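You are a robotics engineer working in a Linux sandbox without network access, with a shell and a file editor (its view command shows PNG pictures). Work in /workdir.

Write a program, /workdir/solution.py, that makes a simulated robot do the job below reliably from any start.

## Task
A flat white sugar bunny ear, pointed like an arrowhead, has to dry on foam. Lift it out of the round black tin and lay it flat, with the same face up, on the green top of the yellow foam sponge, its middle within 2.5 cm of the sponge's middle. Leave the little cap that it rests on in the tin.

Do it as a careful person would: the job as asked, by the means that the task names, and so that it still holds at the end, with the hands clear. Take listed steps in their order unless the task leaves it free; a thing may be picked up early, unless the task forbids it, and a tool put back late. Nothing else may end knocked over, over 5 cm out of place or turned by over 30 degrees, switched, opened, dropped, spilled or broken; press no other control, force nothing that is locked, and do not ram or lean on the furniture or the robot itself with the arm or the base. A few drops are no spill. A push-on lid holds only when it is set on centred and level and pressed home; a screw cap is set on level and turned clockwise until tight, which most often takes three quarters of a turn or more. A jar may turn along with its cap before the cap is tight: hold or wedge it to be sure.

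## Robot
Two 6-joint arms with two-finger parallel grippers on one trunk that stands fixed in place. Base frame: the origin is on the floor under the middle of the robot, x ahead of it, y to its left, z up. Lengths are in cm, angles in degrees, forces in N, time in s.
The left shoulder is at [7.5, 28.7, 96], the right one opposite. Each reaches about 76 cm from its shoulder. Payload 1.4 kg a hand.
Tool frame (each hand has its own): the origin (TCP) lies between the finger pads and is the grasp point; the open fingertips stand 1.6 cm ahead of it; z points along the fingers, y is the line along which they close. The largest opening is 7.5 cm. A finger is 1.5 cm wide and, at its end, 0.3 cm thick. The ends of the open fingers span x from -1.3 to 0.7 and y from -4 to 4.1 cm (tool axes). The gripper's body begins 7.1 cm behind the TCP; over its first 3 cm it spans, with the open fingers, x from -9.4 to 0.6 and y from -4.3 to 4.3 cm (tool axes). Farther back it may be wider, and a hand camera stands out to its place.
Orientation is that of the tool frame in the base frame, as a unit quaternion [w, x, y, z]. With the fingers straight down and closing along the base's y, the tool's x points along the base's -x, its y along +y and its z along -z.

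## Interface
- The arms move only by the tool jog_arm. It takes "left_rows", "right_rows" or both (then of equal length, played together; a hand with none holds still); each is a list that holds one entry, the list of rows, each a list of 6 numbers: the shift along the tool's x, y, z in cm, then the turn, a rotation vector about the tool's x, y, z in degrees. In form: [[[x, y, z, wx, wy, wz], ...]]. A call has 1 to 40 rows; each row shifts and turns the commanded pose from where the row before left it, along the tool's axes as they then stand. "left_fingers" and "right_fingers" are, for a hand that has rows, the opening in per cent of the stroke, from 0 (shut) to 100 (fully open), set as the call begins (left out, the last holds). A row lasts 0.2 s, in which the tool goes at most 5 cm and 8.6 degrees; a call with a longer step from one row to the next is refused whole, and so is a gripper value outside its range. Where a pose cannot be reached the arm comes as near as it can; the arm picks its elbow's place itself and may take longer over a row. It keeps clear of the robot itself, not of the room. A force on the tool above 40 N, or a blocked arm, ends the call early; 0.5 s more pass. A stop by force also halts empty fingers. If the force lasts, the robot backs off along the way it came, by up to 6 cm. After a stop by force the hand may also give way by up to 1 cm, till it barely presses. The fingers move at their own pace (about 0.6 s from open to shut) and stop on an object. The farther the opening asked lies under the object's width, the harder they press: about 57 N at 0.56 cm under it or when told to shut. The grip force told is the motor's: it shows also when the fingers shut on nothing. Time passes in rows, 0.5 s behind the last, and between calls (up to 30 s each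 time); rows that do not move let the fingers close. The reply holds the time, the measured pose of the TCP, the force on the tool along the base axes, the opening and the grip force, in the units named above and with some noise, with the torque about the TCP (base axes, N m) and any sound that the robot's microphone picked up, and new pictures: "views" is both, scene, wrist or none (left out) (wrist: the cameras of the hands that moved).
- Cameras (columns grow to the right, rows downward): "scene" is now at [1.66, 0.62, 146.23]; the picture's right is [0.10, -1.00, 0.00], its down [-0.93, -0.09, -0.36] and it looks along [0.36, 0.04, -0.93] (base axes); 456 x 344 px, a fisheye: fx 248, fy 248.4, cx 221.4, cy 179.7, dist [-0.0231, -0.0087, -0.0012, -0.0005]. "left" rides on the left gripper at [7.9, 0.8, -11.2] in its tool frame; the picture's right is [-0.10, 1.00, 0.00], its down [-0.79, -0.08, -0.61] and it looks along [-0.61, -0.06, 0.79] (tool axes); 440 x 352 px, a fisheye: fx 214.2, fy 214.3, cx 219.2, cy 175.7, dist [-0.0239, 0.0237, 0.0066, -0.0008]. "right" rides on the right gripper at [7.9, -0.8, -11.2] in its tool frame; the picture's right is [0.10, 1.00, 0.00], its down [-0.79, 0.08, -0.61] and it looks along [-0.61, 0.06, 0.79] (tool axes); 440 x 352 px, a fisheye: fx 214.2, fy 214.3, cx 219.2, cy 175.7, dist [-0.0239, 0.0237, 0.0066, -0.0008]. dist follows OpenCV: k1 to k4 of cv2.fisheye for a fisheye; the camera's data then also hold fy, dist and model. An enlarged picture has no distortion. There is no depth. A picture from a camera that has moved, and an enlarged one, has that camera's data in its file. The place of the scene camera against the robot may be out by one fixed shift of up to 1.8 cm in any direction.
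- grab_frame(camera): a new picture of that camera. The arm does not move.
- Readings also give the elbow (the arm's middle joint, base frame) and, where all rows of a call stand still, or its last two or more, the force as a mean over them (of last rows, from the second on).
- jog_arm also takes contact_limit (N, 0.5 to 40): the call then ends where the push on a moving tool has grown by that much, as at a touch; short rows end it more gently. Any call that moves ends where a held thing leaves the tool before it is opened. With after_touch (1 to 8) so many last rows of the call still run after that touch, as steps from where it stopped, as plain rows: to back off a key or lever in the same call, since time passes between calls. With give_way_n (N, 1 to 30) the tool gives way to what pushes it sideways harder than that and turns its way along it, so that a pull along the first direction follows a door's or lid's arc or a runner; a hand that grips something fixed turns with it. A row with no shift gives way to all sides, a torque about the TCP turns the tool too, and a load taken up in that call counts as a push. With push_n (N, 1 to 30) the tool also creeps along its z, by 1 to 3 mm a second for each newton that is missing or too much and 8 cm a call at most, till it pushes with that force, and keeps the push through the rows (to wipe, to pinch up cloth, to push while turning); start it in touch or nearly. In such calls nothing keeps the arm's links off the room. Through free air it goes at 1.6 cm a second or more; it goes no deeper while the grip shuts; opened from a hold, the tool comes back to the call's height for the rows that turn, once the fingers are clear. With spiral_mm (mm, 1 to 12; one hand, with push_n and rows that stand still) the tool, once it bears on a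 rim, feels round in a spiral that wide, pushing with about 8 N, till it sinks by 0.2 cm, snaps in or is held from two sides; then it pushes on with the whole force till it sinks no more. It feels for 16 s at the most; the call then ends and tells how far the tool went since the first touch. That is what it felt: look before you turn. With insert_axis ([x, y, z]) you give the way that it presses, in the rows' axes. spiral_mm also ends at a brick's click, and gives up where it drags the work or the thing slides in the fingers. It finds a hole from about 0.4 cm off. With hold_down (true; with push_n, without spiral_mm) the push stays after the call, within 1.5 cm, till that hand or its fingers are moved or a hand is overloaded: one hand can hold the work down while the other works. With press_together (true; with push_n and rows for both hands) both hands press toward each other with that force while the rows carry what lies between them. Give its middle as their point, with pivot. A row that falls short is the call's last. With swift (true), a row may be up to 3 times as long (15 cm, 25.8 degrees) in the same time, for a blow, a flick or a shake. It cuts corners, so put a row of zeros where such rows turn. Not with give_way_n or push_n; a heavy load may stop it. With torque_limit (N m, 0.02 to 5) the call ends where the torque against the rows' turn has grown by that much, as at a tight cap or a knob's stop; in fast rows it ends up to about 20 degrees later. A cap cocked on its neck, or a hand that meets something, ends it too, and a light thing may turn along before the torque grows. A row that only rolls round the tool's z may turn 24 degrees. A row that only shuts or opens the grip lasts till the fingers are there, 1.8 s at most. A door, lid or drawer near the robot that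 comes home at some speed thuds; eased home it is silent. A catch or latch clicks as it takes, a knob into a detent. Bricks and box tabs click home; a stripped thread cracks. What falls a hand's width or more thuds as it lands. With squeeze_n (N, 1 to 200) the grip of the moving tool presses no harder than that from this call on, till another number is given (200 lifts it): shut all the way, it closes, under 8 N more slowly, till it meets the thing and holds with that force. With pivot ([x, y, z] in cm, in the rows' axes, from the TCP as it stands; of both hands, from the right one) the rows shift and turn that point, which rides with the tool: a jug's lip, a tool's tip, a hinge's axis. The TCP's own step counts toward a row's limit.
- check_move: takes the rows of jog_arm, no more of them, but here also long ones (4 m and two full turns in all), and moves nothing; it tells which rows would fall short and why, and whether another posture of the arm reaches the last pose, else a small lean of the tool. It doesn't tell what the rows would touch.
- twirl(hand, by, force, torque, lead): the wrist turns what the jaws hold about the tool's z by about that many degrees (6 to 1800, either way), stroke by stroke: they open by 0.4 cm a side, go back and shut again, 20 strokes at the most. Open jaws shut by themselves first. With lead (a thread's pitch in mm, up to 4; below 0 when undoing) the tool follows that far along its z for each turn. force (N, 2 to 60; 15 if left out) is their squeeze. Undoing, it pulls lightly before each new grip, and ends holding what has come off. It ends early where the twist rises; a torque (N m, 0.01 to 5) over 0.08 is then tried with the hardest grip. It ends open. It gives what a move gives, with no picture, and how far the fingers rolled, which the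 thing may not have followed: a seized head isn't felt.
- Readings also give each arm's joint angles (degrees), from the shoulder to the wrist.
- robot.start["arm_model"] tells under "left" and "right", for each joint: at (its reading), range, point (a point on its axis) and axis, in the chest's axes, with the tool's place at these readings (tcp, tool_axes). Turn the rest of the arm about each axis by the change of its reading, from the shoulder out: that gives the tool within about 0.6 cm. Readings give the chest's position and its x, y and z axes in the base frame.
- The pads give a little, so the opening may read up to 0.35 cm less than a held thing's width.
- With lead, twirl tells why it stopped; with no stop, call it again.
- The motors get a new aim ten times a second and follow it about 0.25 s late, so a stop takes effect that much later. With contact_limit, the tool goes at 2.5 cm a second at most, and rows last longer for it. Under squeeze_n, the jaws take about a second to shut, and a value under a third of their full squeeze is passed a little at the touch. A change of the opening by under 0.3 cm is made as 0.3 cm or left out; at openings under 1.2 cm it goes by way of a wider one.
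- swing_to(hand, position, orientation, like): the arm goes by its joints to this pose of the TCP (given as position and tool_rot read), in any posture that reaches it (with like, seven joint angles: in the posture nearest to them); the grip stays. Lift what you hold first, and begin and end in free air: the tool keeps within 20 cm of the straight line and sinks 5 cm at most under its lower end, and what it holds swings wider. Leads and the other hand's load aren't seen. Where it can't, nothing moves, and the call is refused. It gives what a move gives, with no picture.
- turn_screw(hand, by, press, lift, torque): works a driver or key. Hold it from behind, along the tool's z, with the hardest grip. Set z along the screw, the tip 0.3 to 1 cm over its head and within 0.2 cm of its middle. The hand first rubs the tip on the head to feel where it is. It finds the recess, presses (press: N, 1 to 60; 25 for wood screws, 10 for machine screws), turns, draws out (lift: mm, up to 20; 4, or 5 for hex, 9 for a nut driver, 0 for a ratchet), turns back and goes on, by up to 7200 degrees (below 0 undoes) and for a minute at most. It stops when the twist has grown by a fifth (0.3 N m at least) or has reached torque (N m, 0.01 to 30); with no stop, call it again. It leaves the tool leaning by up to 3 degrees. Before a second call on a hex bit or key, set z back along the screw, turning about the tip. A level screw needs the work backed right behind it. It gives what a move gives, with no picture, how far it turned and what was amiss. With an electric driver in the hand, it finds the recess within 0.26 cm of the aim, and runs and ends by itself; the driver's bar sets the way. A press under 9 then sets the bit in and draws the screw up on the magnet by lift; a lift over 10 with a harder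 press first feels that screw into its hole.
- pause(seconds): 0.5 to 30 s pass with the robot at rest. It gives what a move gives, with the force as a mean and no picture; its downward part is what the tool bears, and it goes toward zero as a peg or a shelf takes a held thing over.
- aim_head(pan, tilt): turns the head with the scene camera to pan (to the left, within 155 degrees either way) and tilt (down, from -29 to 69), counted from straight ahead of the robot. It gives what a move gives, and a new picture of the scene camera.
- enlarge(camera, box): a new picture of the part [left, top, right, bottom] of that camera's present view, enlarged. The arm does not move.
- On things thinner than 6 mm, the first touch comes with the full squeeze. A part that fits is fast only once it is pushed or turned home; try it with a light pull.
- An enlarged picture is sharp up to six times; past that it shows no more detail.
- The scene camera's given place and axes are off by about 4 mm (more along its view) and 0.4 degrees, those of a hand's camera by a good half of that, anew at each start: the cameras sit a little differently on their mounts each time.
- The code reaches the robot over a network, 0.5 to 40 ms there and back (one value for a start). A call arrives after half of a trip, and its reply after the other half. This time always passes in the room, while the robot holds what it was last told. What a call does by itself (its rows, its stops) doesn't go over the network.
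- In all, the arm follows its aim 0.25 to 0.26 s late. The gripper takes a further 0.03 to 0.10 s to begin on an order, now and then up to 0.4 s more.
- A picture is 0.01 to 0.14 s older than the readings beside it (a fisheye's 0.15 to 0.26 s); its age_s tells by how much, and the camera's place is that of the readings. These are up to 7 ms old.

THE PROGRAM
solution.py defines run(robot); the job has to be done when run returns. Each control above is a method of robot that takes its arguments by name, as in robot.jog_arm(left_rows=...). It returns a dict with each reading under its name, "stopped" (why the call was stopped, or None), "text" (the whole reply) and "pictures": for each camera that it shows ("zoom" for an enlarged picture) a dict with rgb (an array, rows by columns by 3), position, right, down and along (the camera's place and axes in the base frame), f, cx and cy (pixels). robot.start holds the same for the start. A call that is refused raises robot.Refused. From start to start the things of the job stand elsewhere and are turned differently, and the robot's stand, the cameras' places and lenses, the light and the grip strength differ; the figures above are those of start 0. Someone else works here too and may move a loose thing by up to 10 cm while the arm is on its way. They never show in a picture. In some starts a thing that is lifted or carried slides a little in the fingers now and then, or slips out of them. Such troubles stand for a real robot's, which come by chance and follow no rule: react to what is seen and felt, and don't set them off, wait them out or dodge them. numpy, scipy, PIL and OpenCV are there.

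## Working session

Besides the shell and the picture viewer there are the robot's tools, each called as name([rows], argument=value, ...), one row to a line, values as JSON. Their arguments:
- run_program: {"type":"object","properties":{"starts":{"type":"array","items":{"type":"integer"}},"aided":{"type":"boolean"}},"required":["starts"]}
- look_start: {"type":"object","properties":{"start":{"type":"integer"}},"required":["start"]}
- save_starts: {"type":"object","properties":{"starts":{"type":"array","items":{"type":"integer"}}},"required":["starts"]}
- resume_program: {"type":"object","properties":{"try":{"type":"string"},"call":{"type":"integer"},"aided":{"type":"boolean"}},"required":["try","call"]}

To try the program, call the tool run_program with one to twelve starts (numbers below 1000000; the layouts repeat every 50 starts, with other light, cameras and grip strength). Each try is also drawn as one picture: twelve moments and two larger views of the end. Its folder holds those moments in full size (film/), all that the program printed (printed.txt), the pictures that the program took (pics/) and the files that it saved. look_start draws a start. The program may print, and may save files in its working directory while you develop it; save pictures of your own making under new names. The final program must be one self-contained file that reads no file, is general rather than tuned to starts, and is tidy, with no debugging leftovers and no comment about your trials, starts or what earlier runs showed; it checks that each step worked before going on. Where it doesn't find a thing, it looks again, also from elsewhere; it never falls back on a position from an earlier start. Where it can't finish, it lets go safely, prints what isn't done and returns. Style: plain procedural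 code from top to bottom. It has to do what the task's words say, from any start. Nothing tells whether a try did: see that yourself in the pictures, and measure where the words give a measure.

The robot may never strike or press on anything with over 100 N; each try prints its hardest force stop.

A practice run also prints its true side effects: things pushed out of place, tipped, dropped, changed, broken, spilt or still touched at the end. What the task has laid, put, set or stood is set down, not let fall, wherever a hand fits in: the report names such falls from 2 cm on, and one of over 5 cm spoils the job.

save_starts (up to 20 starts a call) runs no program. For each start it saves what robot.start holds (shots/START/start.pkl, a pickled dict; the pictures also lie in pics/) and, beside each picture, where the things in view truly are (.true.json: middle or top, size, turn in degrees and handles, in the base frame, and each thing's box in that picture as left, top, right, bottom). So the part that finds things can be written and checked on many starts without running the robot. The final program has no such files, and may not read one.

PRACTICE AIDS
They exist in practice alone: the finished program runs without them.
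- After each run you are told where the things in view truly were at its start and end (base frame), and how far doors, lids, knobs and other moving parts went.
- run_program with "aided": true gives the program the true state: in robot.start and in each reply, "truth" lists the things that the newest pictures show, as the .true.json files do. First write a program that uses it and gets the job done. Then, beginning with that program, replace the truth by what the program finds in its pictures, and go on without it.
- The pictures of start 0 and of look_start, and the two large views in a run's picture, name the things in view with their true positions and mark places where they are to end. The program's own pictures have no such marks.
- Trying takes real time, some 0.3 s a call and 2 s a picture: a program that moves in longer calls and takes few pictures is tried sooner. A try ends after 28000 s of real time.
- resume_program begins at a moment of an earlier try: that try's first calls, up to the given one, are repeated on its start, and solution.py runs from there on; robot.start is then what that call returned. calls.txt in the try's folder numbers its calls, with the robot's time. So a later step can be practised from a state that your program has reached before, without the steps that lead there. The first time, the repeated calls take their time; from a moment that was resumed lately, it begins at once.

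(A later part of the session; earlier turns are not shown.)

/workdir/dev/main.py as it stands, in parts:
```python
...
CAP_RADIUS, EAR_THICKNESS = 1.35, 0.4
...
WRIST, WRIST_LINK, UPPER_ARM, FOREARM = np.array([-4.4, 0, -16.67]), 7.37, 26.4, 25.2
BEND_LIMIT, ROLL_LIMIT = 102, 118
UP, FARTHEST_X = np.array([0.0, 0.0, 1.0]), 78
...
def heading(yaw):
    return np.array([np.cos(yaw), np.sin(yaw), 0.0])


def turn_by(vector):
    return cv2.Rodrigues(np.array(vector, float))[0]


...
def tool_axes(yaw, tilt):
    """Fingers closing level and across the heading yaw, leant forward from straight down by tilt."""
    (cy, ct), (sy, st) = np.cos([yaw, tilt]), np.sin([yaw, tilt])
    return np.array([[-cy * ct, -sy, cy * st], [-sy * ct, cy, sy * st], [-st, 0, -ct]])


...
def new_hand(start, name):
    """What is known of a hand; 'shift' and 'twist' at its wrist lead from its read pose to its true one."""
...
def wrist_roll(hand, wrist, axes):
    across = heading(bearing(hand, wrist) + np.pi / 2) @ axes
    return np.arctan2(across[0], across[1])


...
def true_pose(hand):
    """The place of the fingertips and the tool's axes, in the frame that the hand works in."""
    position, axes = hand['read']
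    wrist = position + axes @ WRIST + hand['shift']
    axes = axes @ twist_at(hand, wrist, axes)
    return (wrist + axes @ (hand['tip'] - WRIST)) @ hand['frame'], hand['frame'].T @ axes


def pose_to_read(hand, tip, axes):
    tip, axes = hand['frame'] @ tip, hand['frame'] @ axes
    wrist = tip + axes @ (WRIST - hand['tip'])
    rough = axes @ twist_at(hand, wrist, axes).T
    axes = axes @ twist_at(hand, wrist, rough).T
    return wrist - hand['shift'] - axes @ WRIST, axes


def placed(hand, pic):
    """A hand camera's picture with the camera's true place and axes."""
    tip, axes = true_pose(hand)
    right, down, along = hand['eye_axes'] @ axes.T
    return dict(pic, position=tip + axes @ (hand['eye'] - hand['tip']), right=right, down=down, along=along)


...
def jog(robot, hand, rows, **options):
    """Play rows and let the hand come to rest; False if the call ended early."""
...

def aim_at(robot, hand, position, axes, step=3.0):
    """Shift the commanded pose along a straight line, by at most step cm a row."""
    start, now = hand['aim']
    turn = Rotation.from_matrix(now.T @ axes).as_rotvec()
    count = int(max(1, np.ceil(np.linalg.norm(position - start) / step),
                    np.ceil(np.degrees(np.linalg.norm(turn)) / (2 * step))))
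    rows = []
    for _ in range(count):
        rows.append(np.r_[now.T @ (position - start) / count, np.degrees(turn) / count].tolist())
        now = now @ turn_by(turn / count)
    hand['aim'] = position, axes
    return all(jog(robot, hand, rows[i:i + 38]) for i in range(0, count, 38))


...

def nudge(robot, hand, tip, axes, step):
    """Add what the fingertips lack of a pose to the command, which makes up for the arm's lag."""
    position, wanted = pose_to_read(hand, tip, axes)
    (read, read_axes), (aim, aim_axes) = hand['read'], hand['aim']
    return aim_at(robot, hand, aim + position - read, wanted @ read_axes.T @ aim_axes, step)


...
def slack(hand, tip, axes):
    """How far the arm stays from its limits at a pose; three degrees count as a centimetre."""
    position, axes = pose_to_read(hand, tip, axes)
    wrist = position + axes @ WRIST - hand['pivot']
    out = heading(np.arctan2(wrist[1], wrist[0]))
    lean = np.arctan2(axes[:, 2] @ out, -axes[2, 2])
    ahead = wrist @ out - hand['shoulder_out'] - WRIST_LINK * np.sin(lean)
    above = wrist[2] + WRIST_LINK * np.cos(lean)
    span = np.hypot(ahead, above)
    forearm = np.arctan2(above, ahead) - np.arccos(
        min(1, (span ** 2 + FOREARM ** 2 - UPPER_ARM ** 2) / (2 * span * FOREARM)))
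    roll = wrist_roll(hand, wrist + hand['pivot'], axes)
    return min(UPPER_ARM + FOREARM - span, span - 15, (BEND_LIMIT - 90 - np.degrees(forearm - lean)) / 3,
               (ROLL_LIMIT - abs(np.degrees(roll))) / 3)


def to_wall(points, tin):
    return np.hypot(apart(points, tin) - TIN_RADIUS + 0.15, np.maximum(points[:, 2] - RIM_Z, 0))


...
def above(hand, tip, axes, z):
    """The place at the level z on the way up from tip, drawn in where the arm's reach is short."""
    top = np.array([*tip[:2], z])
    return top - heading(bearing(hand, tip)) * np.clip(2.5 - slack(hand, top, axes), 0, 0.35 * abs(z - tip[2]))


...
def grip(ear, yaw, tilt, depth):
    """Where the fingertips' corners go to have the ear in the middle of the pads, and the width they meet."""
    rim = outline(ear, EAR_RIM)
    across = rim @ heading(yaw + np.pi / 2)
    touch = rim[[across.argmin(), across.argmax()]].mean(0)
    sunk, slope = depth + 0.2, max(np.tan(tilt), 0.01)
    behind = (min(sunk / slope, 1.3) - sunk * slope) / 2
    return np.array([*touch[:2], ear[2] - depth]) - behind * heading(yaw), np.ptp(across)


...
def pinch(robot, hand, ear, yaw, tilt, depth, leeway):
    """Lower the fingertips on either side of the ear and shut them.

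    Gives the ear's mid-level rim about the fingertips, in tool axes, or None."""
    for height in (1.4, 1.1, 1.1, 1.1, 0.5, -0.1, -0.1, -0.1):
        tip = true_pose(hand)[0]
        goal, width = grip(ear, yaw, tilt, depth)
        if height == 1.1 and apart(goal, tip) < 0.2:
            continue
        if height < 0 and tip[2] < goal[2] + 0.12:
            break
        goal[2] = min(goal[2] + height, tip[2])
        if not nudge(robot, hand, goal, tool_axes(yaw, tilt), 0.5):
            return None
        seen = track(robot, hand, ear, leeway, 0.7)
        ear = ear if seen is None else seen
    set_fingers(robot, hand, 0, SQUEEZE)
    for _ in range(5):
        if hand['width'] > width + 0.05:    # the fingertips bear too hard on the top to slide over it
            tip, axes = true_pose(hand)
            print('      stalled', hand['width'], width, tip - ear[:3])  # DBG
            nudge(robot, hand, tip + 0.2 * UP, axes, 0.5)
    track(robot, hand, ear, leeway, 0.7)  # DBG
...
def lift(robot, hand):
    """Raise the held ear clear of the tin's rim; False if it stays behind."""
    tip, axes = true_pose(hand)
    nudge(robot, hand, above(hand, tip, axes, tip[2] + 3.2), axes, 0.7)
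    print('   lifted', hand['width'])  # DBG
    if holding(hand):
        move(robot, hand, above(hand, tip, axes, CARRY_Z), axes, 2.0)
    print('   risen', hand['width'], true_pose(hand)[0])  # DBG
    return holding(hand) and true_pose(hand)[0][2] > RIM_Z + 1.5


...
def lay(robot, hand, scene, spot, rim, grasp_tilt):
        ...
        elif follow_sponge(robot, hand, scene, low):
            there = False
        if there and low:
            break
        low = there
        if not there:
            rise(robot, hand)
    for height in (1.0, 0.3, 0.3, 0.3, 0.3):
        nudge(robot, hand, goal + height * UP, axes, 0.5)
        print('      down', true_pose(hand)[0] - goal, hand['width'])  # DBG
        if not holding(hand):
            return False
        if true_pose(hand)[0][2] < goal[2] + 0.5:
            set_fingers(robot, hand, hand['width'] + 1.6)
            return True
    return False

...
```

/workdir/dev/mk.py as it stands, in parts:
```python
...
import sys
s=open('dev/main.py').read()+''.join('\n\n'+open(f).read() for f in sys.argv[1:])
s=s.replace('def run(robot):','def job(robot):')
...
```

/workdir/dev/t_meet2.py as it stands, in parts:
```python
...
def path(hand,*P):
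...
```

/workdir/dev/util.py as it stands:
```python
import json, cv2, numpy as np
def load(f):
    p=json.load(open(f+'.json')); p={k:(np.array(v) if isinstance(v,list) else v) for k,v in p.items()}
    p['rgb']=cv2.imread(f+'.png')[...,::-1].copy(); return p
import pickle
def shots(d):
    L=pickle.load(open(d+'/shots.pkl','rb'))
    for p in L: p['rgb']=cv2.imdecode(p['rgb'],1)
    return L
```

View /workdir/dev/v.png

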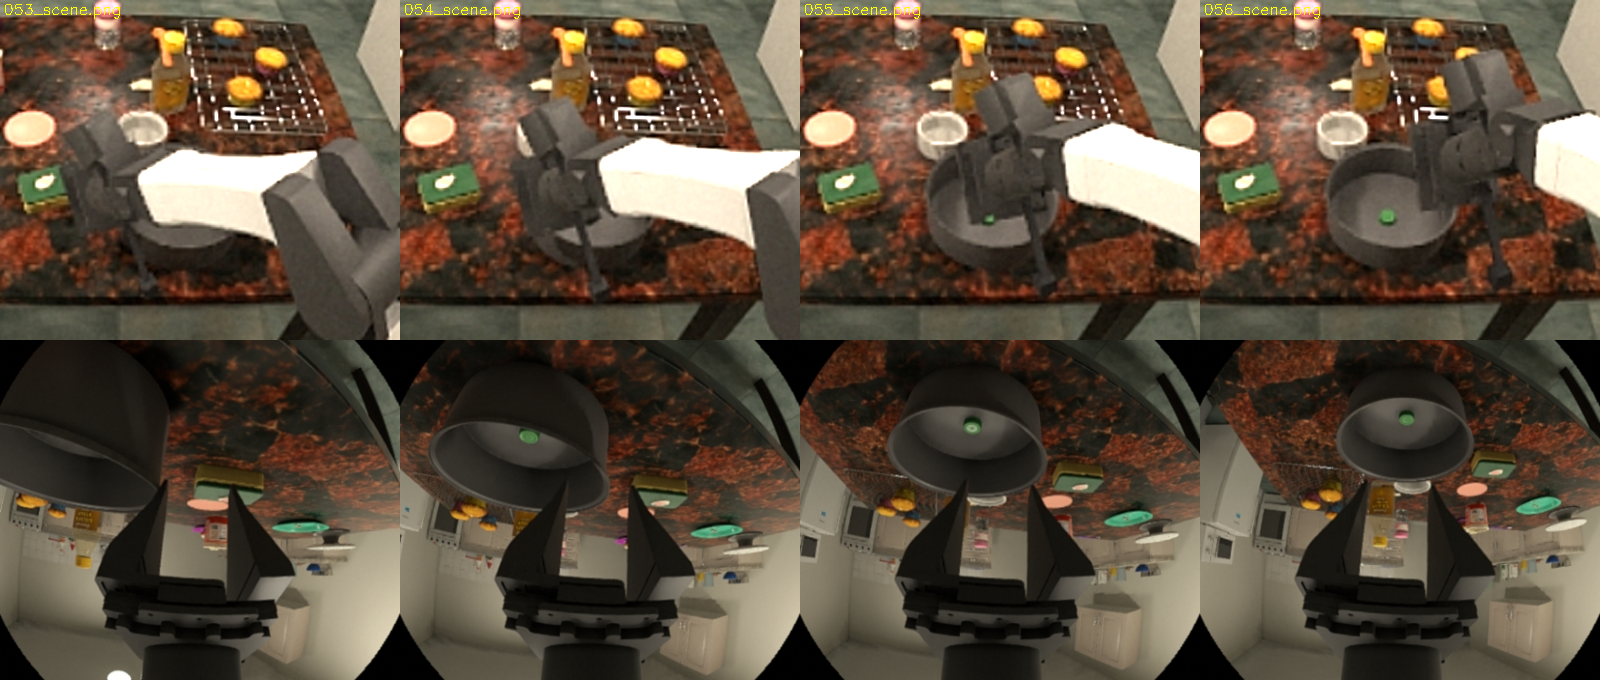

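```bash
cd /workdir && head -40 runs/025_start7/calls.txt | tr '\n' ';'; ls runs/025_start7/pics | grep png | head -30 | tr '\n' ' '; ls runs/025_start7/film; python - <<'E'
import sys; sys.path.insert(0,'dev')
import util, cv2, numpy as np
S=util.shots('runs/025_start7')
T=[cv2.resize(s['rgb'][...,::-1],(260,260)) for s in S[2:12]]
cv2.imwrite('dev/v.png',np.vstack([np.hstack(T[:5]),np.hstack(T[5:10])]))
np.set_printoptions(precision=2,suppress=True)
for s in S[2:10]: print(s['tip'][0], s['position'], np.hypot(*(s['position'][:2]-[51.2,-14.12])))
E
```

```text
1 2.3 s jog_arm;2 3.7 s jog_arm;3 5.0 s aim_head;4 5.0 s enlarge;5 5.1 s enlarge;6 5.1 s enlarge;7 8.8 s grab_frame;8 9.3 s grab_frame;9 12.6 s jog_arm;10 14.1 s jog_arm;11 14.2 s enlarge;12 14.2 s enlarge;13 19.1 s jog_arm;14 19.1 s grab_frame;15 19.4 s enlarge;16 20.7 s jog_arm;17 22.4 s jog_arm;18 22.4 s enlarge;19 23.8 s jog_arm;20 23.9 s enlarge;21 25.2 s jog_arm;22 25.3 s enlarge;23 27.5 s jog_arm;24 27.5 s enlarge;25 28.9 s jog_arm;26 28.9 s enlarge;27 30.0 s jog_arm;28 30.0 s enlarge;29 34.2 s jog_arm;30 34.2 s enlarge;31 36.2 s jog_arm;32 38.3 s jog_arm;33 42.4 s jog_arm;34 43.5 s jog_arm;35 44.5 s aim_head;36 44.5 s enlarge;37 44.5 s enlarge;38 44.6 s enlarge;39 53.4 s aim_head;40 53.4 s enlarge;000_left.png 000_right.png 000_scene.png 003_scene.png 004_zoom.png 005_zoom.png 006_zoom.png 007_left.png 008_right.png 012_zoom.png 013_zoom.png 016_left.png 017_zoom.png 020_zoom.png 022_zoom.png 025_zoom.png 027_zoom.png 029_zoom.png 031_zoom.png 034_zoom.png 040_scene.png 041_zoom.png 042_zoom.png 043_zoom.png 044_scene.png 045_zoom.png 046_zoom.png 047_zoom.png 048_left.png 050_right.png 00_0s.png
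01_13s.png
02_25s.png
03_42s.png
04_53s.png
05_64s.png
06_85s.png
07_95s.png
08_109s.png
09_123s.png
10_138s.png
11_152s.png
[ 49.1  -10.7   88.89] [47.44  2.45 94.87] 16.991919753543982
[ 48.86 -11.52  88.41] [47.66  1.84 94.03] 16.345739374091945
[ 49.8  -12.36  84.32] [48.6   1.01 89.91] 15.349041452754308
[ 50.37 -12.8   80.91] [49.22  0.52 86.63] 14.768322088152436
[ 51.78 -14.18  78.55] [50.74 -0.77 84.08] 13.359902125819435
[ 51.45 -13.88  77.91] [50.53 -0.56 83.68] 13.574540474721712
[ 51.29 -13.78  76.63] [50.39 -0.46 82.39] 13.68274647275895
[ 51.47 -14.13  77.62] [50.65 -0.69 83.12] 13.437109974421501
```

View /workdir/dev/v.png

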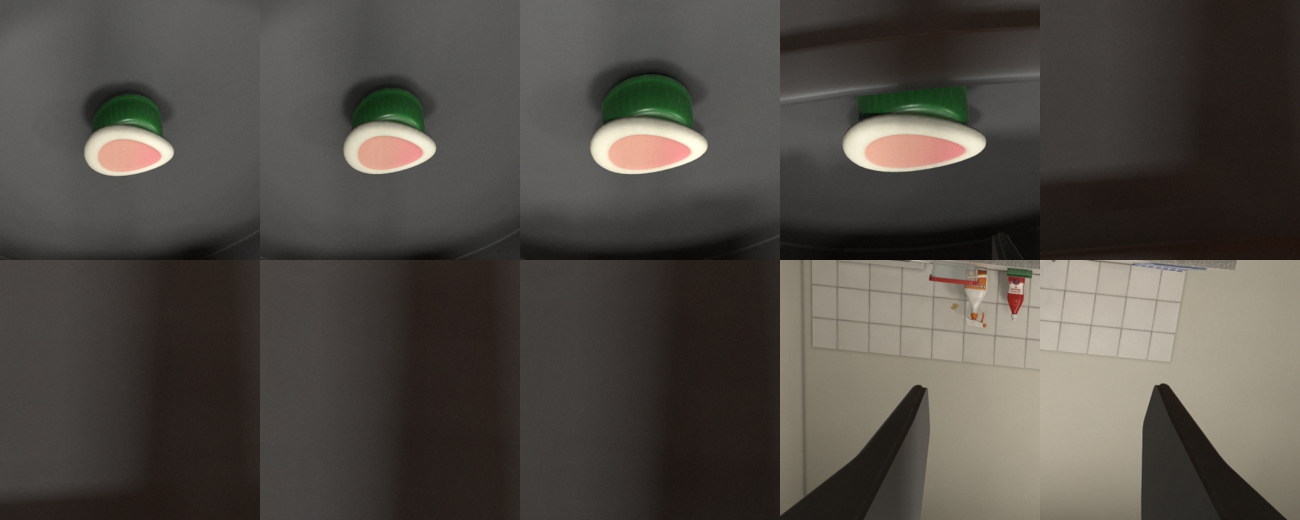

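```bash
cd /workdir && cat > solution.py <<'E'
import numpy as np
def run(robot):
    s=robot.start
    for i in range(6):
        r=robot.pause(seconds=0.5)
        print(r['t'], r['left_position'], r['left_joint angles'], r['left_contact_force'])
    r=robot.jog_arm(left_rows=[[[0]*6]*3], left_fingers=0, squeeze_n=4)
    print(r['t'], r['left_position'], r['left_joint angles'], r['left_gripper_width'])
E
```

```text
(no output)
```

resume_program(try="runs/025_start7", call=27, aided=true)

```text
start 7: the program ran to its end; ended at 38 s after 7 calls; force stops 0; side effects: ear is still touched; picture: runs/029_start7/film.png
truly, at the start (base frame, cm): sugar bunny ear middle [51.0, -12.9, 77.7], turned 0.0 degrees; sponge middle [59.5, 20.4, 77.6]; cake tin middle [51.0, -12.9, 79.7], turned -90.0 degrees; lid middle [51.0, -12.9, 76.9], turned -90.0 degrees
truly, at the end (base frame, cm): sugar bunny ear middle [50.7, -12.9, 77.8], turned 0.0 degrees; sponge middle [59.5, 20.4, 77.6]; cake tin middle [51.0, -12.9, 79.7], turned -90.0 degrees; lid middle [50.9, -12.9, 76.9], turned -90.0 degrees; ramekin middle [67.5, -10.4, 78.3], turned -90.0 degrees; golden syrup bottle middle [78.0, -15.9, 84.3], turned -70.0 degrees; tub lid middle [71.5, 10.6, 76.4], turned -90.0 degrees; golden syrup bottle flip lid middle [78.0, -15.9, 93.1], turned to -0.0 degrees (shut 0.0, open 150.0); plain cupcake in a yellow case middle [79.1, -31.0, 80.2]
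truly, parts that move: golden syrup bottle flip lid turns from 0 (shut) to 150 (open) degrees: -0 at the start, -0 to -0 on the way, -0 at the end
31.0 [50.45, -13.74, 79.53] [40.7, 72.2, 0.0, 37.9, 36.5, 66.8, -34.8] [10.4, -8.6, 1.1]
32.0 [50.44, -13.74, 79.53] [40.7, 72.2, 0.0, 38.0, 36.5, 66.8, -34.8] [10.9, -8.4, -0.5]
33.0 [50.44, -13.74, 79.53] [40.7, 72.2, 0.0, 38.0, 36.4, 66.8, -34.8] [11.6, -8.8, 0.7]
34.0 [50.44, -13.74, 79.53] [40.6, 72.1, 0.0, 38.0, 36.4, 66.8, -34.8] [11.2, -8.8, -0.5]
35.1 [50.44, -13.74, 79.53] [40.6, 72.1, 0.0, 38.0, 36.4, 66.8, -34.8] [10.1, -8.8, 0.6]
36.1 [50.44, -13.74, 79.53] [40.6, 72.1, 0.0, 38.1, 36.4, 66.8, -34.8] [9.7, -8.6, -1.1]
38.5 [50.41, -13.84, 80.09] [40.6, 71.9, 0.0, 37.2, 37.4, 66.3, -35.1] 3.38
```

```bash
cd /workdir && cat > solution.py <<'E'
import numpy as np
def run(robot):
    s=robot.start
    print(s['t'], s['left_position'], s['left_joint angles'], s['left_contact_force'])
    for i in range(4):
        r=robot.jog_arm(left_rows=[[[0]*6]*3])
        print(r['t'], r['left_position'], r['left_joint angles'], r['left_contact_force'])
    for w in (58,54,50):
        r=robot.jog_arm(left_rows=[[[0]*6]*3], left_fingers=w, squeeze_n=4)
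        print(r['t'], r['left_position'], r['left_joint angles'], r['left_gripper_width'])
    r=robot.jog_arm(left_rows=[[[0]*6]*3], left_fingers=0, squeeze_n=4)
    print(r['t'], r['left_position'], r['left_joint angles'], r['left_gripper_width'])
E
```

```text
(no output)
```

resume_program(try="runs/025_start7", call=27, aided=true)

```text
start 7: the program ran to its end; ended at 40 s after 8 calls; force stops 0; side effects: milk/cap is still touched; picture: runs/030_start7/film.png
truly, at the start (base frame, cm): sugar bunny ear middle [51.0, -12.9, 77.7], turned 0.0 degrees; sponge middle [59.5, 20.4, 77.6]; cake tin middle [51.0, -12.9, 79.7], turned -90.0 degrees; lid middle [51.0, -12.9, 76.9], turned -90.0 degrees
truly, at the end (base frame, cm): sponge middle [59.5, 20.4, 77.6]; cake tin middle [51.0, -12.9, 79.7], turned -90.0 degrees; lid middle [50.8, -13.0, 77.0], turned -90.0 degrees; ramekin middle [67.5, -10.4, 78.3], turned -90.0 degrees; golden syrup bottle middle [78.0, -15.9, 84.3], turned -70.0 degrees; tub lid middle [71.5, 10.6, 76.4], turned -90.0 degrees; golden syrup bottle flip lid middle [78.0, -15.9, 93.1], turned to -0.0 degrees (shut 0.0, open 150.0); plain cupcake in a yellow case middle [79.1, -31.0, 80.2]
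truly, parts that move: golden syrup bottle flip lid turns from 0 (shut) to 150 (open) degrees: -0 at the start, -0 to -0 on the way, -0 at the end
30.0 [50.45, -13.74, 79.53] [40.7, 72.2, 0.0, 37.9, 36.5, 66.8, -34.8] [10.4, -8.7, 0.0]
31.1 [50.44, -13.74, 79.53] [40.7, 72.2, 0.0, 37.9, 36.5, 66.8, -34.8] [10.3, -8.6, 1.1]
32.3 [50.44, -13.74, 79.53] [40.7, 72.2, 0.0, 38.0, 36.5, 66.8, -34.8] [10.9, -8.4, -0.5]
33.4 [50.44, -13.74, 79.53] [40.7, 72.2, 0.0, 38.0, 36.4, 66.8, -34.8] [11.5, -8.7, 0.7]
34.5 [50.44, -13.74, 79.53] [40.6, 72.1, 0.0, 38.0, 36.4, 66.8, -34.8] [11.1, -8.7, -0.5]
35.6 [50.37, -13.76, 79.91] [40.7, 71.8, 0.0, 37.8, 37.1, 66.8, -34.8] 4.41
36.7 [50.34, -13.72, 79.61] [40.6, 72.0, 0.0, 38.0, 36.7, 66.6, -34.8] 3.99
37.9 [50.4, -13.83, 80.31] [40.7, 71.8, 0.0, 36.9, 37.8, 66.6, -34.9] 3.61
39.8 [50.5, -13.9, 79.93] [40.6, 72.0, 0.0, 37.5, 36.7, 66.4, -35.0] 2.66
```

```bash
cd /workdir && cat > solution.py <<'E'
import numpy as np
from scipy.spatial.transform import Rotation
def run(robot):
    s=robot.start
    def show(r,tag=''): print(tag, r['t'], r['left_position'], r['left_joint angles'], r['left_contact_force'][2], r['left_gripper_width'])
    show(s)
    w,x,y,z=s['left_tool_rot']; A=Rotation.from_quat([x,y,z,w]).as_matrix()
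    for w in (57,63,57):
        show(robot.jog_arm(left_rows=[[[0]*6]*3], left_fingers=w, squeeze_n=4))
    show(robot.jog_arm(left_rows=[[[0]*6]*3], left_fingers=63))
    for i in range(8):
        show(robot.jog_arm(left_rows=[[[*(A.T@[0,0,-0.05]),0,0,0]]*3+[[0]*6]*2]), 'dn .15')
E
```

```text
(no output)
```

resume_program(try="runs/025_start7", call=25, aided=true)

```text
start 7: the program ran to its end; ended at 46 s after 12 calls; force stops 0; side effects: none; picture: runs/031_start7/film.png
truly, at the start (base frame, cm): sugar bunny ear middle [51.0, -12.9, 77.7], turned 0.0 degrees; sponge middle [59.5, 20.4, 77.6]; cake tin middle [51.0, -12.9, 79.7], turned -90.0 degrees; lid middle [51.0, -12.9, 76.9], turned -90.0 degrees
truly, at the end (base frame, cm): sugar bunny ear middle [51.0, -12.9, 77.7], turned 0.0 degrees; sponge middle [59.5, 20.4, 77.6]; cake tin middle [51.0, -12.9, 79.7], turned -90.0 degrees; lid middle [51.0, -12.9, 76.9], turned -90.0 degrees; ramekin middle [67.5, -10.4, 78.3], turned -90.0 degrees; golden syrup bottle middle [78.0, -15.9, 84.3], turned -70.0 degrees; tub lid middle [71.5, 10.6, 76.4], turned -90.0 degrees; golden syrup bottle flip lid middle [78.0, -15.9, 93.1], turned to -0.0 degrees (shut 0.0, open 150.0); plain cupcake in a yellow case middle [79.1, -31.0, 80.2]
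truly, parts that move: golden syrup bottle flip lid turns from 0 (shut) to 150 (open) degrees: -0 at the start, -0 to -0 on the way, -0 at the end
 28.9 [50.57, -13.82, 80.83] [40.7, 72.4, 0.0, 34.5, 39.7, 66.9, -34.8] 0.0 4.71
 30.2 [50.58, -13.85, 80.84] [40.7, 72.5, 0.0, 34.2, 39.8, 66.9, -34.8] 1.4 4.29
 31.3 [50.44, -13.71, 80.49] [40.6, 72.6, 0.0, 34.7, 39.8, 66.8, -34.8] 0.6 4.71
 32.6 [50.54, -13.84, 80.89] [40.7, 72.6, 0.0, 34.0, 40.1, 66.9, -34.8] 1.3 4.29
 33.7 [50.44, -13.77, 80.59] [40.6, 72.8, 0.0, 34.1, 40.2, 66.7, -34.8] 1.2 4.71
dn .15 35.2 [50.48, -13.81, 80.59] [40.6, 72.8, 0.0, 34.1, 40.0, 66.7, -34.8] 0.3 4.71
dn .15 36.8 [50.47, -13.83, 80.47] [40.7, 72.9, 0.0, 34.3, 39.8, 66.7, -34.8] 1.5 4.71
dn .15 38.3 [50.43, -13.84, 80.45] [40.7, 72.8, 0.0, 34.6, 39.6, 66.7, -34.8] 0.7 4.71
dn .15 39.8 [50.52, -13.88, 80.33] [40.7, 73.0, 0.0, 34.4, 39.4, 66.7, -34.8] 1.1 4.71
dn .15 41.3 [50.51, -13.93, 80.32] [40.7, 73.0, 0.0, 34.5, 39.2, 66.7, -34.8] 1.7 4.71
dn .15 42.8 [50.45, -13.86, 79.91] [40.7, 73.1, 0.0, 35.1, 38.7, 66.7, -34.8] 1.3 4.71
dn .15 44.3 [50.43, -13.82, 79.75] [40.7, 73.0, 0.0, 35.6, 38.3, 66.7, -34.8] 0.3 4.71
dn .15 45.9 [50.45, -13.85, 79.75] [40.7, 73.1, 0.0, 35.4, 38.3, 66.7, -34.8] 0.6 4.71
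```

```bash
cd /workdir && python - <<'E'
import glob,re,sys,pickle
import numpy as np
np.set_printoptions(precision=2,suppress=True,linewidth=200)
rows=[]
for d in sorted(glob.glob('runs/0[12]*_start*')):
    try: S=pickle.load(open(d+'/shots.pkl','rb'))
    except Exception: continue
    L=open(d+'/log.txt').read().split('\n')
    for a,b in zip(S,S[1:]):
        if 'tip' not in a: break
        if a['width']>b['width']+0.6 and a['width']<5.2 and b['line']-a['line']<=2 and a['tip'][0][2]<80:
            t=a['tip'][0]; 
            # hand guess from last 'grasp' line
            g=[l for l in L[:a['line']] if 'grasp' in l]
            if not g: continue
            side=1 if 'left' in g[-1] else -1
            ax=a['tip'][1]; wrist=t+ax@np.array([-5,0,-18.3])
            r=np.hypot(wrist[0]-5.5,wrist[1]-28.7*side)
            rows.append((r,d,g[-1].strip(),t[2]-a['point'][2],b['tip'][0]-t,b['width']))
for r in sorted(rows,key=lambda r:r[0]): print('%.1f'%r[0],r[1][5:],r[2][6:],'z %.2f'%r[3],r[4],r[5])
E
```

```text
35.6 020_start2 left 0.49 [270.   12.5] z -0.06 [ 0.05 -0.02 -0.06] 3.41
35.6 021_start2 left 0.49 [270.   12.5] z -0.08 [ 0.01 -0.03 -0.06] 3.41
35.7 021_start2 left 0.49 [270.   12.5] z -0.05 [-0.03 -0.09 -0.02] 3.41
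38.3 022_start2 right 13.4 [30.  37.5] z 0.05 [0.01 0.1  0.01] 2.13
38.7 022_start2 right 14.98 [45.  37.5] z 0.13 [-0.08  0.06 -0.01] 2.29
39.0 018_start25 right 1.39 [90.  17.5] z -0.54 [ 0.    0.04 -0.08] 3.4
41.8 022_start9 left 0.86 [ 0.  12.5] z 0.14 [-0.01  0.09 -0.  ] 2.06
41.8 022_start6 left 1.38 [ 0.  17.5] z 0.11 [ 0.03 -0.01 -0.01] 2.31
42.3 017_start16 right 1.46 [90.  17.5] z -0.64 [ 0.12  0.05 -0.05] 3.38
43.3 025_start1 right 4.04 [90. 25.] z -0.77 [-0.01  0.02 -0.02] 3.4
43.4 019_start1 right 4.96 [90.  22.5] z -0.63 [-0.13 -0.05 -0.28] 3.4
43.5 022_start1 right 4.87 [90.  22.5] z -0.80 [ 0.02  0.04 -0.  ] 3.4
43.8 017_start21 right 2.12 [90. 20.] z -0.77 [ 0.11 -0.01 -0.08] 3.4
44.9 019_start28 right 2.58 [90.  22.5] z -0.89 [-0.19 -0.02 -0.16] 3.41
45.0 021_start10 left 0.89 [90.  12.5] z -0.15 [-0.    0.04 -0.09] 3.46
45.3 021_start10 left 0.87 [180.   12.5] z -0.14 [-0.09  0.01 -0.21] 2.1
45.4 020_start10 left 0.91 [90.  12.5] z -0.03 [ 0.02 -0.03 -0.  ] 3.39
45.6 022_start0 right 3.74 [90. 25.] z -0.97 [ 0.04  0.01 -0.01] 3.42
45.7 019_start0 right 3.74 [90. 25.] z -0.59 [-0.15 -0.07 -0.31] 3.42
45.7 018_start0 right 3.74 [90. 25.] z -0.48 [-0.06 -0.02 -0.36] 3.4
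45.8 019_start12 right 6.33 [90. 25.] z -0.77 [ 0.12 -0.   -0.12] 3.39
45.8 025_start12 right 5.94 [90. 25.] z -0.45 [ 0.06  0.01 -0.13] 3.39
45.9 020_start2 left 1.3 [270.  20.] z -0.62 [-0.05  0.08 -0.23] 3.41
45.9 021_start2 left 1.28 [270.  20.] z -0.50 [ 0.02  0.02 -0.08] 3.41
45.9 022_start2 left 1.29 [270.  20.] z -0.65 [ 0.07 -0.23 -0.04] 3.41
46.0 017_start15 right 2.47 [90. 20.] z -0.70 [-0.05 -0.   -0.17] 3.41
46.1 019_start15 right 2.28 [90.  22.5] z -0.60 [-0.02 -0.03 -0.14] 3.41
46.5 017_start22 right 4.13 [90.  22.5] z -0.61 [ 0.04  0.05 -0.04] 3.4
47.0 022_start10 right 2.53 [90.  22.5] z -0.86 [-0.07  0.1  -0.11] 3.39
47.0 018_start27 right 3.66 [90. 25.] z -0.99 [-0.01  0.01  0.01] 3.38
47.1 020_start10 right 2.52 [90.  22.5] z -0.88 [ 0.02  0.02 -0.01] 3.39
47.1 019_start18 right 2.85 [90. 25.] z -0.59 [-0.19 -0.06 -0.44] 3.42
47.1 021_start10 right 2.53 [90.  22.5] z -0.68 [-0.25 -0.13 -0.35] 3.39
47.2 019_start27 right 3.68 [90. 25.] z -0.67 [-0.03 -0.01 -0.09] 3.38
47.2 022_start5 left 9.44 [-30.  35.] z 0.18 [ 0.45 -0.3   0.02] 0.0
47.3 017_start18 right 3.06 [90.  22.5] z -0.98 [0.18 0.07 0.04] 3.42
47.6 017_start19 right 5.08 [90.  22.5] z -0.44 [ 0.03  0.14 -0.11] 3.4
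47.8 022_start3 right 2.25 [90. 20.] z -0.99 [ 0.16  0.11 -0.04] 3.4
48.0 019_start3 right 2.26 [90. 20.] z -0.65 [-0.11 -0.01 -0.39] 3.4
48.3 025_start7 right 19.29 [270.   17.5] z 0.08 [0.26 0.09 0.  ] 3.38
48.6 017_start13 right 3.51 [90. 20.] z -0.60 [ 0.02 -0.13 -0.19] 3.41
49.0 025_start7 right 17.9 [270.   17.5] z -0.17 [-0.07  0.01 -0.09] 0.0
49.0 022_start1 left 1.61 [90. 10.] z 0.04 [ 0.07 -0.14  0.02] 3.4
49.8 017_start14 right 7.36 [90.  22.5] z -0.48 [-0.09 -0.1  -0.25] 3.4
49.9 018_start26 right 14.79 [74.  37.5] z -0.64 [-0.12 -0.06 -0.24] 3.22
50.0 018_start24 right 4.03 [90.  22.5] z -0.75 [ 0.07  0.06 -0.03] 3.39
50.4 025_start26 right 14.98 [66.  32.5] z -1.06 [ 0.   -0.01  0.01] 3.16
50.5 022_start4 right 7.57 [98.   7.5] z 0.07 [ 0.09 -0.01  0.03] 0.0
50.9 025_start17 left 1.47 [270.   22.5] z -0.43 [ 0.01  0.01 -0.03] 3.4
51.0 022_start4 right 3.8 [90.  22.5] z -0.99 [-0.03 -0.02 -0.01] 3.4
51.0 022_start9 left 2.13 [270.   22.5] z -0.83 [-0.01 -0.11 -0.18] 3.4
51.4 022_start6 right 7.3 [82. 25.] z -0.51 [ 0.03  0.02 -0.25] 3.37
51.5 022_start10 left 1.95 [270.    7.5] z 0.12 [-0.25  0.17 -0.03] 3.39
51.7 017_start17 left 2.31 [270.  20.] z -0.54 [-0.04  0.08 -0.41] 3.4
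51.7 019_start20 right 4.65 [90.  22.5] z -0.82 [ 0.   -0.01 -0.08] 3.41
51.9 017_start20 right 4.96 [90.  22.5] z -0.87 [-0.07  0.15 -0.13] 3.41
52.0 022_start5 right 9.7 [82. 25.] z -0.73 [-0.01  0.04 -0.02] 3.36
52.5 025_start5 right 9.04 [90. 25.] z -0.64 [-0.01  0.05 -0.  ] 3.41
52.5 018_start26 right 14.72 [ 0.  22.5] z 0.11 [ 0.24 -0.01  0.05] 2.07
52.6 022_start6 right 10.6 [180.  20.] z 0.10 [0.06 0.03 0.01] 2.05
53.0 022_start5 left 10.9 [-15.   42.5] z 0.09 [ 0.18 -0.19  0.01] 2.04
53.6 022_start3 left 2.5 [ 0. 20.] z -0.07 [0.07 0.03 0.08] 2.06
53.7 019_start29 left 2.06 [270.   22.5] z -0.92 [ 0.09 -0.05 -0.07] 3.42
54.0 025_start8 left 3.12 [278.   22.5] z -0.65 [-0.12  0.02 -0.09] 3.37
54.1 022_start8 left 3.62 [278.   22.5] z -0.91 [ 0.04 -0.11 -0.08] 3.37
54.9 022_start8 left 13.42 [195.   42.5] z -0.04 [ 0.06  0.04 -0.01] 1.84
55.0 017_start23 left 4.36 [278.   22.5] z -0.62 [ 0.08 -0.08 -0.41] 3.35
55.2 022_start5 left 11.3 [294.  40.] z 0.08 [0.04 0.08 0.04] 0.07
55.2 022_start8 right 17.63 [225.   27.5] z -0.09 [ 0.02  0.01 -0.21] 0.0
55.5 025_start23 left 2.94 [270.   22.5] z -0.98 [-0.01  0.13  0.38] 3.38
57.0 018_start7 left 9.76 [278.   37.5] z -0.80 [ 0.21 -0.17 -0.14] 3.15
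57.2 025_start7 left 11.9 [278.   37.5] z -0.87 [ 0.18 -0.35  0.99] 0.0
81.1 021_start10 left 0.89 [90.  12.5] z -0.65 [-0.1   0.09 -0.03] 2.06
81.7 022_start8 left 13.42 [195.   42.5] z -0.62 [0.05 0.03 0.01] 3.37
```

```bash
cd /workdir && python - <<'E'
import glob,re,sys,pickle
import numpy as np
np.set_printoptions(precision=1,suppress=True,linewidth=200)
for d in sorted(glob.glob('runs/025*_start*')+glob.glob('runs/019*_start*')):
    S=pickle.load(open(d+'/shots.pkl','rb'))
    L=open(d+'/log.txt').read().split('\n')
    g=[l for l in L if 'grasp' in l][0]
    out=[]
    for s in S[4:]:
        ax=s['tip'][1]
        out.append([np.degrees(np.arccos(-ax[2,2])), np.degrees(np.arctan2(-ax[0,1],ax[1,1])), np.degrees(np.arcsin(ax[2,1])), s['tip'][0][2]-77.5])
        if s['width']<3.6: break
    o=np.array(out)
    print(d[5:],g.strip()[6:]); print('   tilt',o[:,0],'yaw',o[:,1],'roll',o[:,2],'z',o[:,3])
E
```

```text
019_start0 right 3.74 [90. 25.]
   tilt [25.1 25.  24.9 24.9 25.2 25.1] yaw [90.  90.  89.9 89.7 89.7 89.6] roll [-0.6 -0.4 -0.1  0.1 -0.1  0.3] z [ 6.6  3.7  0.8 -0.1 -0.6 -0.9]
019_start1 right 4.96 [90.  22.5]
   tilt [22.7 22.6 22.4 22.4 22.5 22.4] yaw [90.1 90.  89.7 89.8 90.  90. ] roll [-1.1 -0.8  0.3 -0.  -0.1  0.2] z [ 6.8  3.5  0.8  0.1 -0.6 -0.9]
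019_start12 right 6.33 [90. 25.]
   tilt [25.4 25.5 24.9 24.9 24.8 24.7] yaw [91.1 91.2 90.8 91.  91.1 91. ] roll [-0.6 -0.8 -0.1 -0.   0.4  0.5] z [ 6.6  3.8  0.8 -0.3 -0.8 -0.9]
019_start15 right 2.28 [90.  22.5]
   tilt [22.4 22.4 22.4 22.7 22.7 22.7] yaw [89.9 89.9 89.4 89.8 89.7 89.6] roll [-0.7 -0.8 -0.4  0.6  0.  -0.1] z [ 6.8  3.7  0.9 -0.2 -0.6 -0.7]
019_start18 right 2.85 [90. 25.]
   tilt [25.  25.1 25.2 24.9 25.  25.1 25.2 25. ] yaw [90.5 90.3 89.5 89.4 89.5 89.5 89.5 89.3] roll [-0.3 -0.5 -0.4  0.4  0.1 -0.2 -0.3  0.2] z [ 6.4  3.4  1.   0.4  0.3  0.3 -0.6 -1. ]
019_start20 right 4.65 [90.  22.5]
   tilt [22.5 22.5 22.6 22.6 22.3 22.3] yaw [89.8 89.8 89.  89.  89.1 89.3] roll [ 0.  -0.4 -0.2 -0.1  0.5  0.5] z [ 6.   3.4  1.1 -0.2 -0.8 -0.9]
019_start27 right 3.68 [90. 25.]
   tilt [25.2 25.1 25.1 24.9 25.  25. ] yaw [89.8 89.5 89.5 89.5 89.5 89.6] roll [-1.3 -0.8 -0.4  0.4  0.3  0.3] z [ 6.8  3.6  0.9 -0.2 -0.7 -0.8]
019_start28 right 2.58 [90.  22.5]
   tilt [22.3 22.3 22.5 22.5 22.7 22.7] yaw [89.9 89.9 90.3 90.2 90.  90. ] roll [-0.9 -0.9 -0.   0.3 -0.1  0.2] z [ 6.7  3.7  0.8 -0.  -0.9 -1.1]
019_start29 left 2.06 [270.   22.5]
   tilt [22.9 22.2 22.8 22.3 22.4 22.9 22.4 22.6] yaw [-90.2 -90.2 -90.4 -90.4 -90.9 -90.8 -90.8 -90.8] roll [ 0.8  0.2  0.2 -0.2 -0.3  0.2 -0.2  0.1] z [ 7.   3.4  0.9  0.2 -0.1 -0.2 -0.9 -0.9]
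019_start3 right 2.26 [90. 20.]
   tilt [20.2 20.1 19.9 20.  20.  20. ] yaw [89.7 89.7 89.6 89.6 89.6 89.5] roll [-1.  -0.8  0.1 -0.  -0.   0.1] z [ 6.9  3.7  0.8  0.  -0.6 -1. ]
025_start1 right 4.04 [90. 25.]
   tilt [24.9 24.9 25.  25.  24.8 24.8] yaw [89.9 89.6 89.2 88.7 88.7 88.7] roll [-0.6 -0.4 -0.4 -0.1  0.5  0.5] z [ 6.6  3.3  1.3  0.  -0.6 -0.6]
025_start12 right 5.94 [90. 25.]
   tilt [25.3 25.3 25.  24.9 25.1 24.9] yaw [90.4 90.5 90.7 90.  90.  90. ] roll [-0.9 -0.9 -0.1  0.3 -0.  -0.2] z [ 6.7  3.8  0.7 -0.3 -0.5 -0.7]
025_start17 left 1.47 [270.   22.5]
   tilt [22.5 22.7 22.4 22.5 22.7 22.8 22.7] yaw [-89.5 -89.6 -89.9 -90.2 -89.8 -89.8 -89.8] roll [ 0.8  0.9 -0.3 -0.1 -0.   0.1  0. ] z [ 6.7  3.7  0.6  0.6  0.  -0.4 -0.4]
025_start23 left 2.94 [270.   22.5]
   tilt [22.1 22.2 22.8 22.5 22.8 22.8] yaw [-90.1 -90.2 -90.8 -90.9 -90.9 -90.8] roll [ 0.5  0.5  0.8 -0.5 -0.  -0.2] z [ 6.5  3.5  1.1 -0.1 -0.9 -0.5]
025_start26 right 14.98 [66.  32.5]
   tilt [33.3 32.9 32.2 32.5 32.9 32.5 32.4] yaw [66.6 66.5 65.8 65.9 65.9 65.6 65.7] roll [-0.8 -0.4  0.2 -0.  -0.4  0.2 -0. ] z [ 6.9  3.6  0.9  0.5  0.2 -1.1 -1.1]
025_start5 right 9.04 [90. 25.]
   tilt [24.5 24.7 24.8 25.  25.2 25.2 25.2] yaw [89.8 89.7 89.7 89.3 89.6 89.5 89.5] roll [ 0.3 -0.1 -0.3  0.1 -0.1 -0.1 -0. ] z [ 6.2  3.2  1.2  0.5 -0.  -0.6 -0.6]
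025_start7 left 11.9 [278.   37.5]
   tilt [38.  37.3 38.3 37.1 37.2 38.3] yaw [-81.3 -81.3 -82.2 -82.2 -82.3 -82.9] roll [ 0.5 -0.1  0.8 -0.2 -0.3  0.1] z [ 6.8  3.4  1.1  0.4 -0.9  0.1]
025_start8 left 3.12 [278.   22.5]
   tilt [22.7 22.6 22.5 22.8 22.1 22.1 22.1] yaw [-81.6 -81.6 -81.8 -82.  -82.2 -82.2 -82.1] roll [ 0.4  0.4 -0.1  0.4 -0.3 -0.4 -0.6] z [ 6.8  3.5  0.8  0.6  0.2 -0.6 -0.7]
```

```bash
cd /workdir && cp dev/main.py dev/main_v4.py && python - <<'E'
s=open('dev/main.py').read()
def rep(a,b,n=1):
    global s
    assert s.count(a)==n,(a,s.count(a))
    s=s.replace(a,b)
rep('''def aim_at(robot, hand, position, axes, step=3.0):
    """Shift the commanded pose along a straight line, by at most step cm a row."""
    start, now = hand['aim']
    turn = Rotation.from_matrix(now.T @ axes).as_rotvec()
    count = int(max(1, np.ceil(np.linalg.norm(position - start) / step),
                    np.ceil(np.degrees(np.linalg.norm(turn)) / (2 * step))))
    rows = []
    for _ in range(count):
        rows.append(np.r_[now.T @ (position - start) / count, np.degrees(turn) / count].tolist())
        now = now @ turn_by(turn / count)
    hand['aim'] = position, axes
    return all(jog(robot, hand, rows[i:i + 38]) for i in range(0, count, 38))
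''','''def posture(hand, position, axes):
    """The arm at a read pose: (shoulder to wrist in cm, then the elbow's and the wrist's bend and its roll)."""
    wrist = position + axes @ WRIST - hand['pivot']
    out = heading(np.arctan2(wrist[1], wrist[0]))
    lean = np.arctan2(axes[:, 2] @ out, -axes[2, 2])
    ahead = wrist @ out - hand['shoulder_out'] - WRIST_LINK * np.sin(lean)
    over = wrist[2] + WRIST_LINK * np.cos(lean)
    span = np.hypot(ahead, over)
    elbow = np.arccos(np.clip((span ** 2 - FOREARM ** 2 - UPPER_ARM ** 2) / (2 * UPPER_ARM * FOREARM), -1, 1))
    forearm = np.arctan2(over, ahead) - np.arctan2(UPPER_ARM * np.sin(elbow), FOREARM + UPPER_ARM * np.cos(elbow))
    return span, *np.degrees([elbow, np.pi / 2 + forearm - lean, wrist_roll(hand, wrist + hand['pivot'], axes)])


def aim_at(robot, hand, position, axes, step):
    """Shift the commanded pose along a straight line, by at most step cm a row.

    Rows are shorter where the elbow has to turn fast, or the shoulder would lag and the hand dip."""
    start, now = hand['aim']
    shift, turn = position - start, Rotation.from_matrix(now.T @ axes).as_rotvec()
    parts = np.linspace(0, 1, 31)
    elbows = [posture(hand, start + shift * part, now @ turn_by(turn * part))[1] for part in parts]
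    least = max(np.linalg.norm(shift) / step, np.degrees(np.linalg.norm(turn)) / (2 * step), 0.9)
    clock = np.r_[0, np.cumsum(np.maximum(np.abs(np.diff(elbows)) / (1 + step), least * parts[1]))]
    rows = []
    for share in np.diff(np.interp(np.linspace(0, clock[-1], int(clock[-1]) + 2), clock, parts)):
        rows.append(np.r_[now.T @ shift * share, np.degrees(turn) * share].tolist())
        now = now @ turn_by(turn * share)
    hand['aim'] = position, axes
    return all(jog(robot, hand, rows[i:i + 38]) for i in range(0, len(rows), 38))
''')
rep('''def nudge(robot, hand, tip, axes, step):
    """Add what the fingertips lack of a pose to the command, which makes up for the arm's lag."""
    position, wanted = pose_to_read(hand, tip, axes)
    (read, read_axes), (aim, aim_axes) = hand['read'], hand['aim']
    return aim_at(robot, hand, aim + position - read, wanted @ read_axes.T @ aim_axes, step)
''','''def nudge(robot, hand, tip):
    """Add what the fingertips lack of a place to the command, which makes up for the arm's lag."""
    aim, axes = hand['aim']
    return aim_at(robot, hand, aim + hand['frame'] @ (tip - true_pose(hand)[0]), axes, 0.5)
''')
i=s.index("    position, axes = pose_to_read(hand, tip, axes)\n    wrist = position + axes @ WRIST - hand['pivot']")
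j=s.index("def to_wall")
s=s[:i]+'''    span, _, bend, roll = posture(hand, *pose_to_read(hand, tip, axes))
    return min(UPPER_ARM + FOREARM - span, span - 15, (BEND_LIMIT - bend) / 3, (ROLL_LIMIT - abs(roll)) / 3)


'''+s[j:]
rep('''    sunk, slope = depth + 0.2, max(np.tan(tilt), 0.01)
    behind = (min(sunk / slope, 1.3) - sunk * slope) / 2
    return np.array([*touch[:2], ear[2] - depth]) - behind * heading(yaw), np.ptp(across)
''','''    sunk, slope = touch[2] - rim[:, 2].min() + EAR_THICKNESS / 2 + depth, max(np.tan(tilt), 0.01)
    behind = (min(sunk / slope, 1.3) - sunk * slope) / 2
    return touch - sunk * UP - behind * heading(yaw), np.ptp(across)
''')
rep('''        if height < 0 and tip[2] < goal[2] + 0.12:
            break
        goal[2] = min(goal[2] + height, tip[2])
        if not nudge(robot, hand, goal, tool_axes(yaw, tilt), 0.5):
            return None
''','''        if height < 0 and tip[2] < goal[2] + 0.12:
            break
        goal[2] = min(goal[2] + height, tip[2] - 0.35 * (height == 0))
        if not nudge(robot, hand, goal):
            return None
''')
rep("(1.4, 1.1, 1.1, 1.1, 0.5, -0.1, -0.1, -0.1)","(1.4, 1.1, 1.1, 1.1, 0.5, 0, -0.1, -0.1)")
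rep('''            tip, axes = true_pose(hand)
            print('      stalled', hand['width'], width, tip - ear[:3])  # DBG
            nudge(robot, hand, tip + 0.2 * UP, axes, 0.5)
''','''            print('      stalled', hand['width'], width, true_pose(hand)[0] - ear[:3])  # DBG
            nudge(robot, hand, true_pose(hand)[0] + 0.2 * UP)
''')
rep("nudge(robot, hand, above(hand, tip, axes, tip[2] + 3.2), axes, 0.7)","nudge(robot, hand, above(hand, tip, axes, tip[2] + 3.2))")
rep("nudge(robot, hand, goal + height * UP, axes, 0.5)","nudge(robot, hand, goal + height * UP)")
open('dev/main.py','w').write(s)
E
cat dev/t_plan.py; python - <<'E'
import sys,pickle,numpy as np
sys.path.insert(0,'dev')
import main as A, main_v4 as B
st=pickle.load(open('shots/0/start.pkl','rb'))
h=A.new_hand(st,'left')
rng=np.random.default_rng(0)
d=[]
for _ in range(500):
    tip=np.array([rng.uniform(30,65),rng.uniform(-15,45),rng.uniform(77,100)]); ax=A.tool_axes(rng.uniform(-2,2),rng.uniform(0,1.1))
    d.append(A.slack(h,tip,ax)-B.slack(h,tip,ax))
print(np.abs(d).max(), A.posture(h,*h['read']), st['left_joint angles'])
E
```

```text
import sys, pickle, time, glob; sys.path.insert(0,'dev')
from main import *
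L=pickle.load(open('dev/layouts.pkl','rb'))
start=pickle.load(open('shots/0/start.pkl','rb'))
hands=[new_hand(start,n) for n in ('left','right')]
def mk(s):
    tin=np.array([*L[s][0][:2],RIM_Z]); sp=np.array([*L[s][1][:2],SPONGE_TOP_Z,np.pi/2]); ear=np.array([*tin[:2],CAP_TOP_Z,0,0,0])
    return dict(tin=tin,sponge=sp,ear=ear,cap=None,depth=DEEP)
if __name__=='__main__':
  for s in range(30):
    sc=mk(s); t=time.time(); o=[]
    for h in hands:
        c,turn,tilt=best_grasp(h,sc['ear'],sc['sponge'],sc)
        if c<np.inf:
            _,(c2,place,yaw,t2)=best_lay(lay_options(h,sc['sponge'],sc),tilt)
            o.append(f"{h['name']} cost {c:.1f} turn {np.degrees(turn):.0f} tilt {np.degrees(tilt):.0f}->{np.degrees(t2):.0f} yaw {np.degrees(yaw):.0f} short {apart(place,sc['sponge']):.1f}")
        else: o.append('-')
    print(s,sc['tin'][:2],sc['sponge'][:2],' | '.join(o),round(time.time()-t,1))
1.0658141036401503e-14 (np.float64(42.15203679452609), np.float64(70.47057143910054), np.float64(99.48810351029537), np.float64(-40.070748216877355)) [40.3, 9.6, 0.0, 84.2, 85.8, 89.5, 40.1]
```

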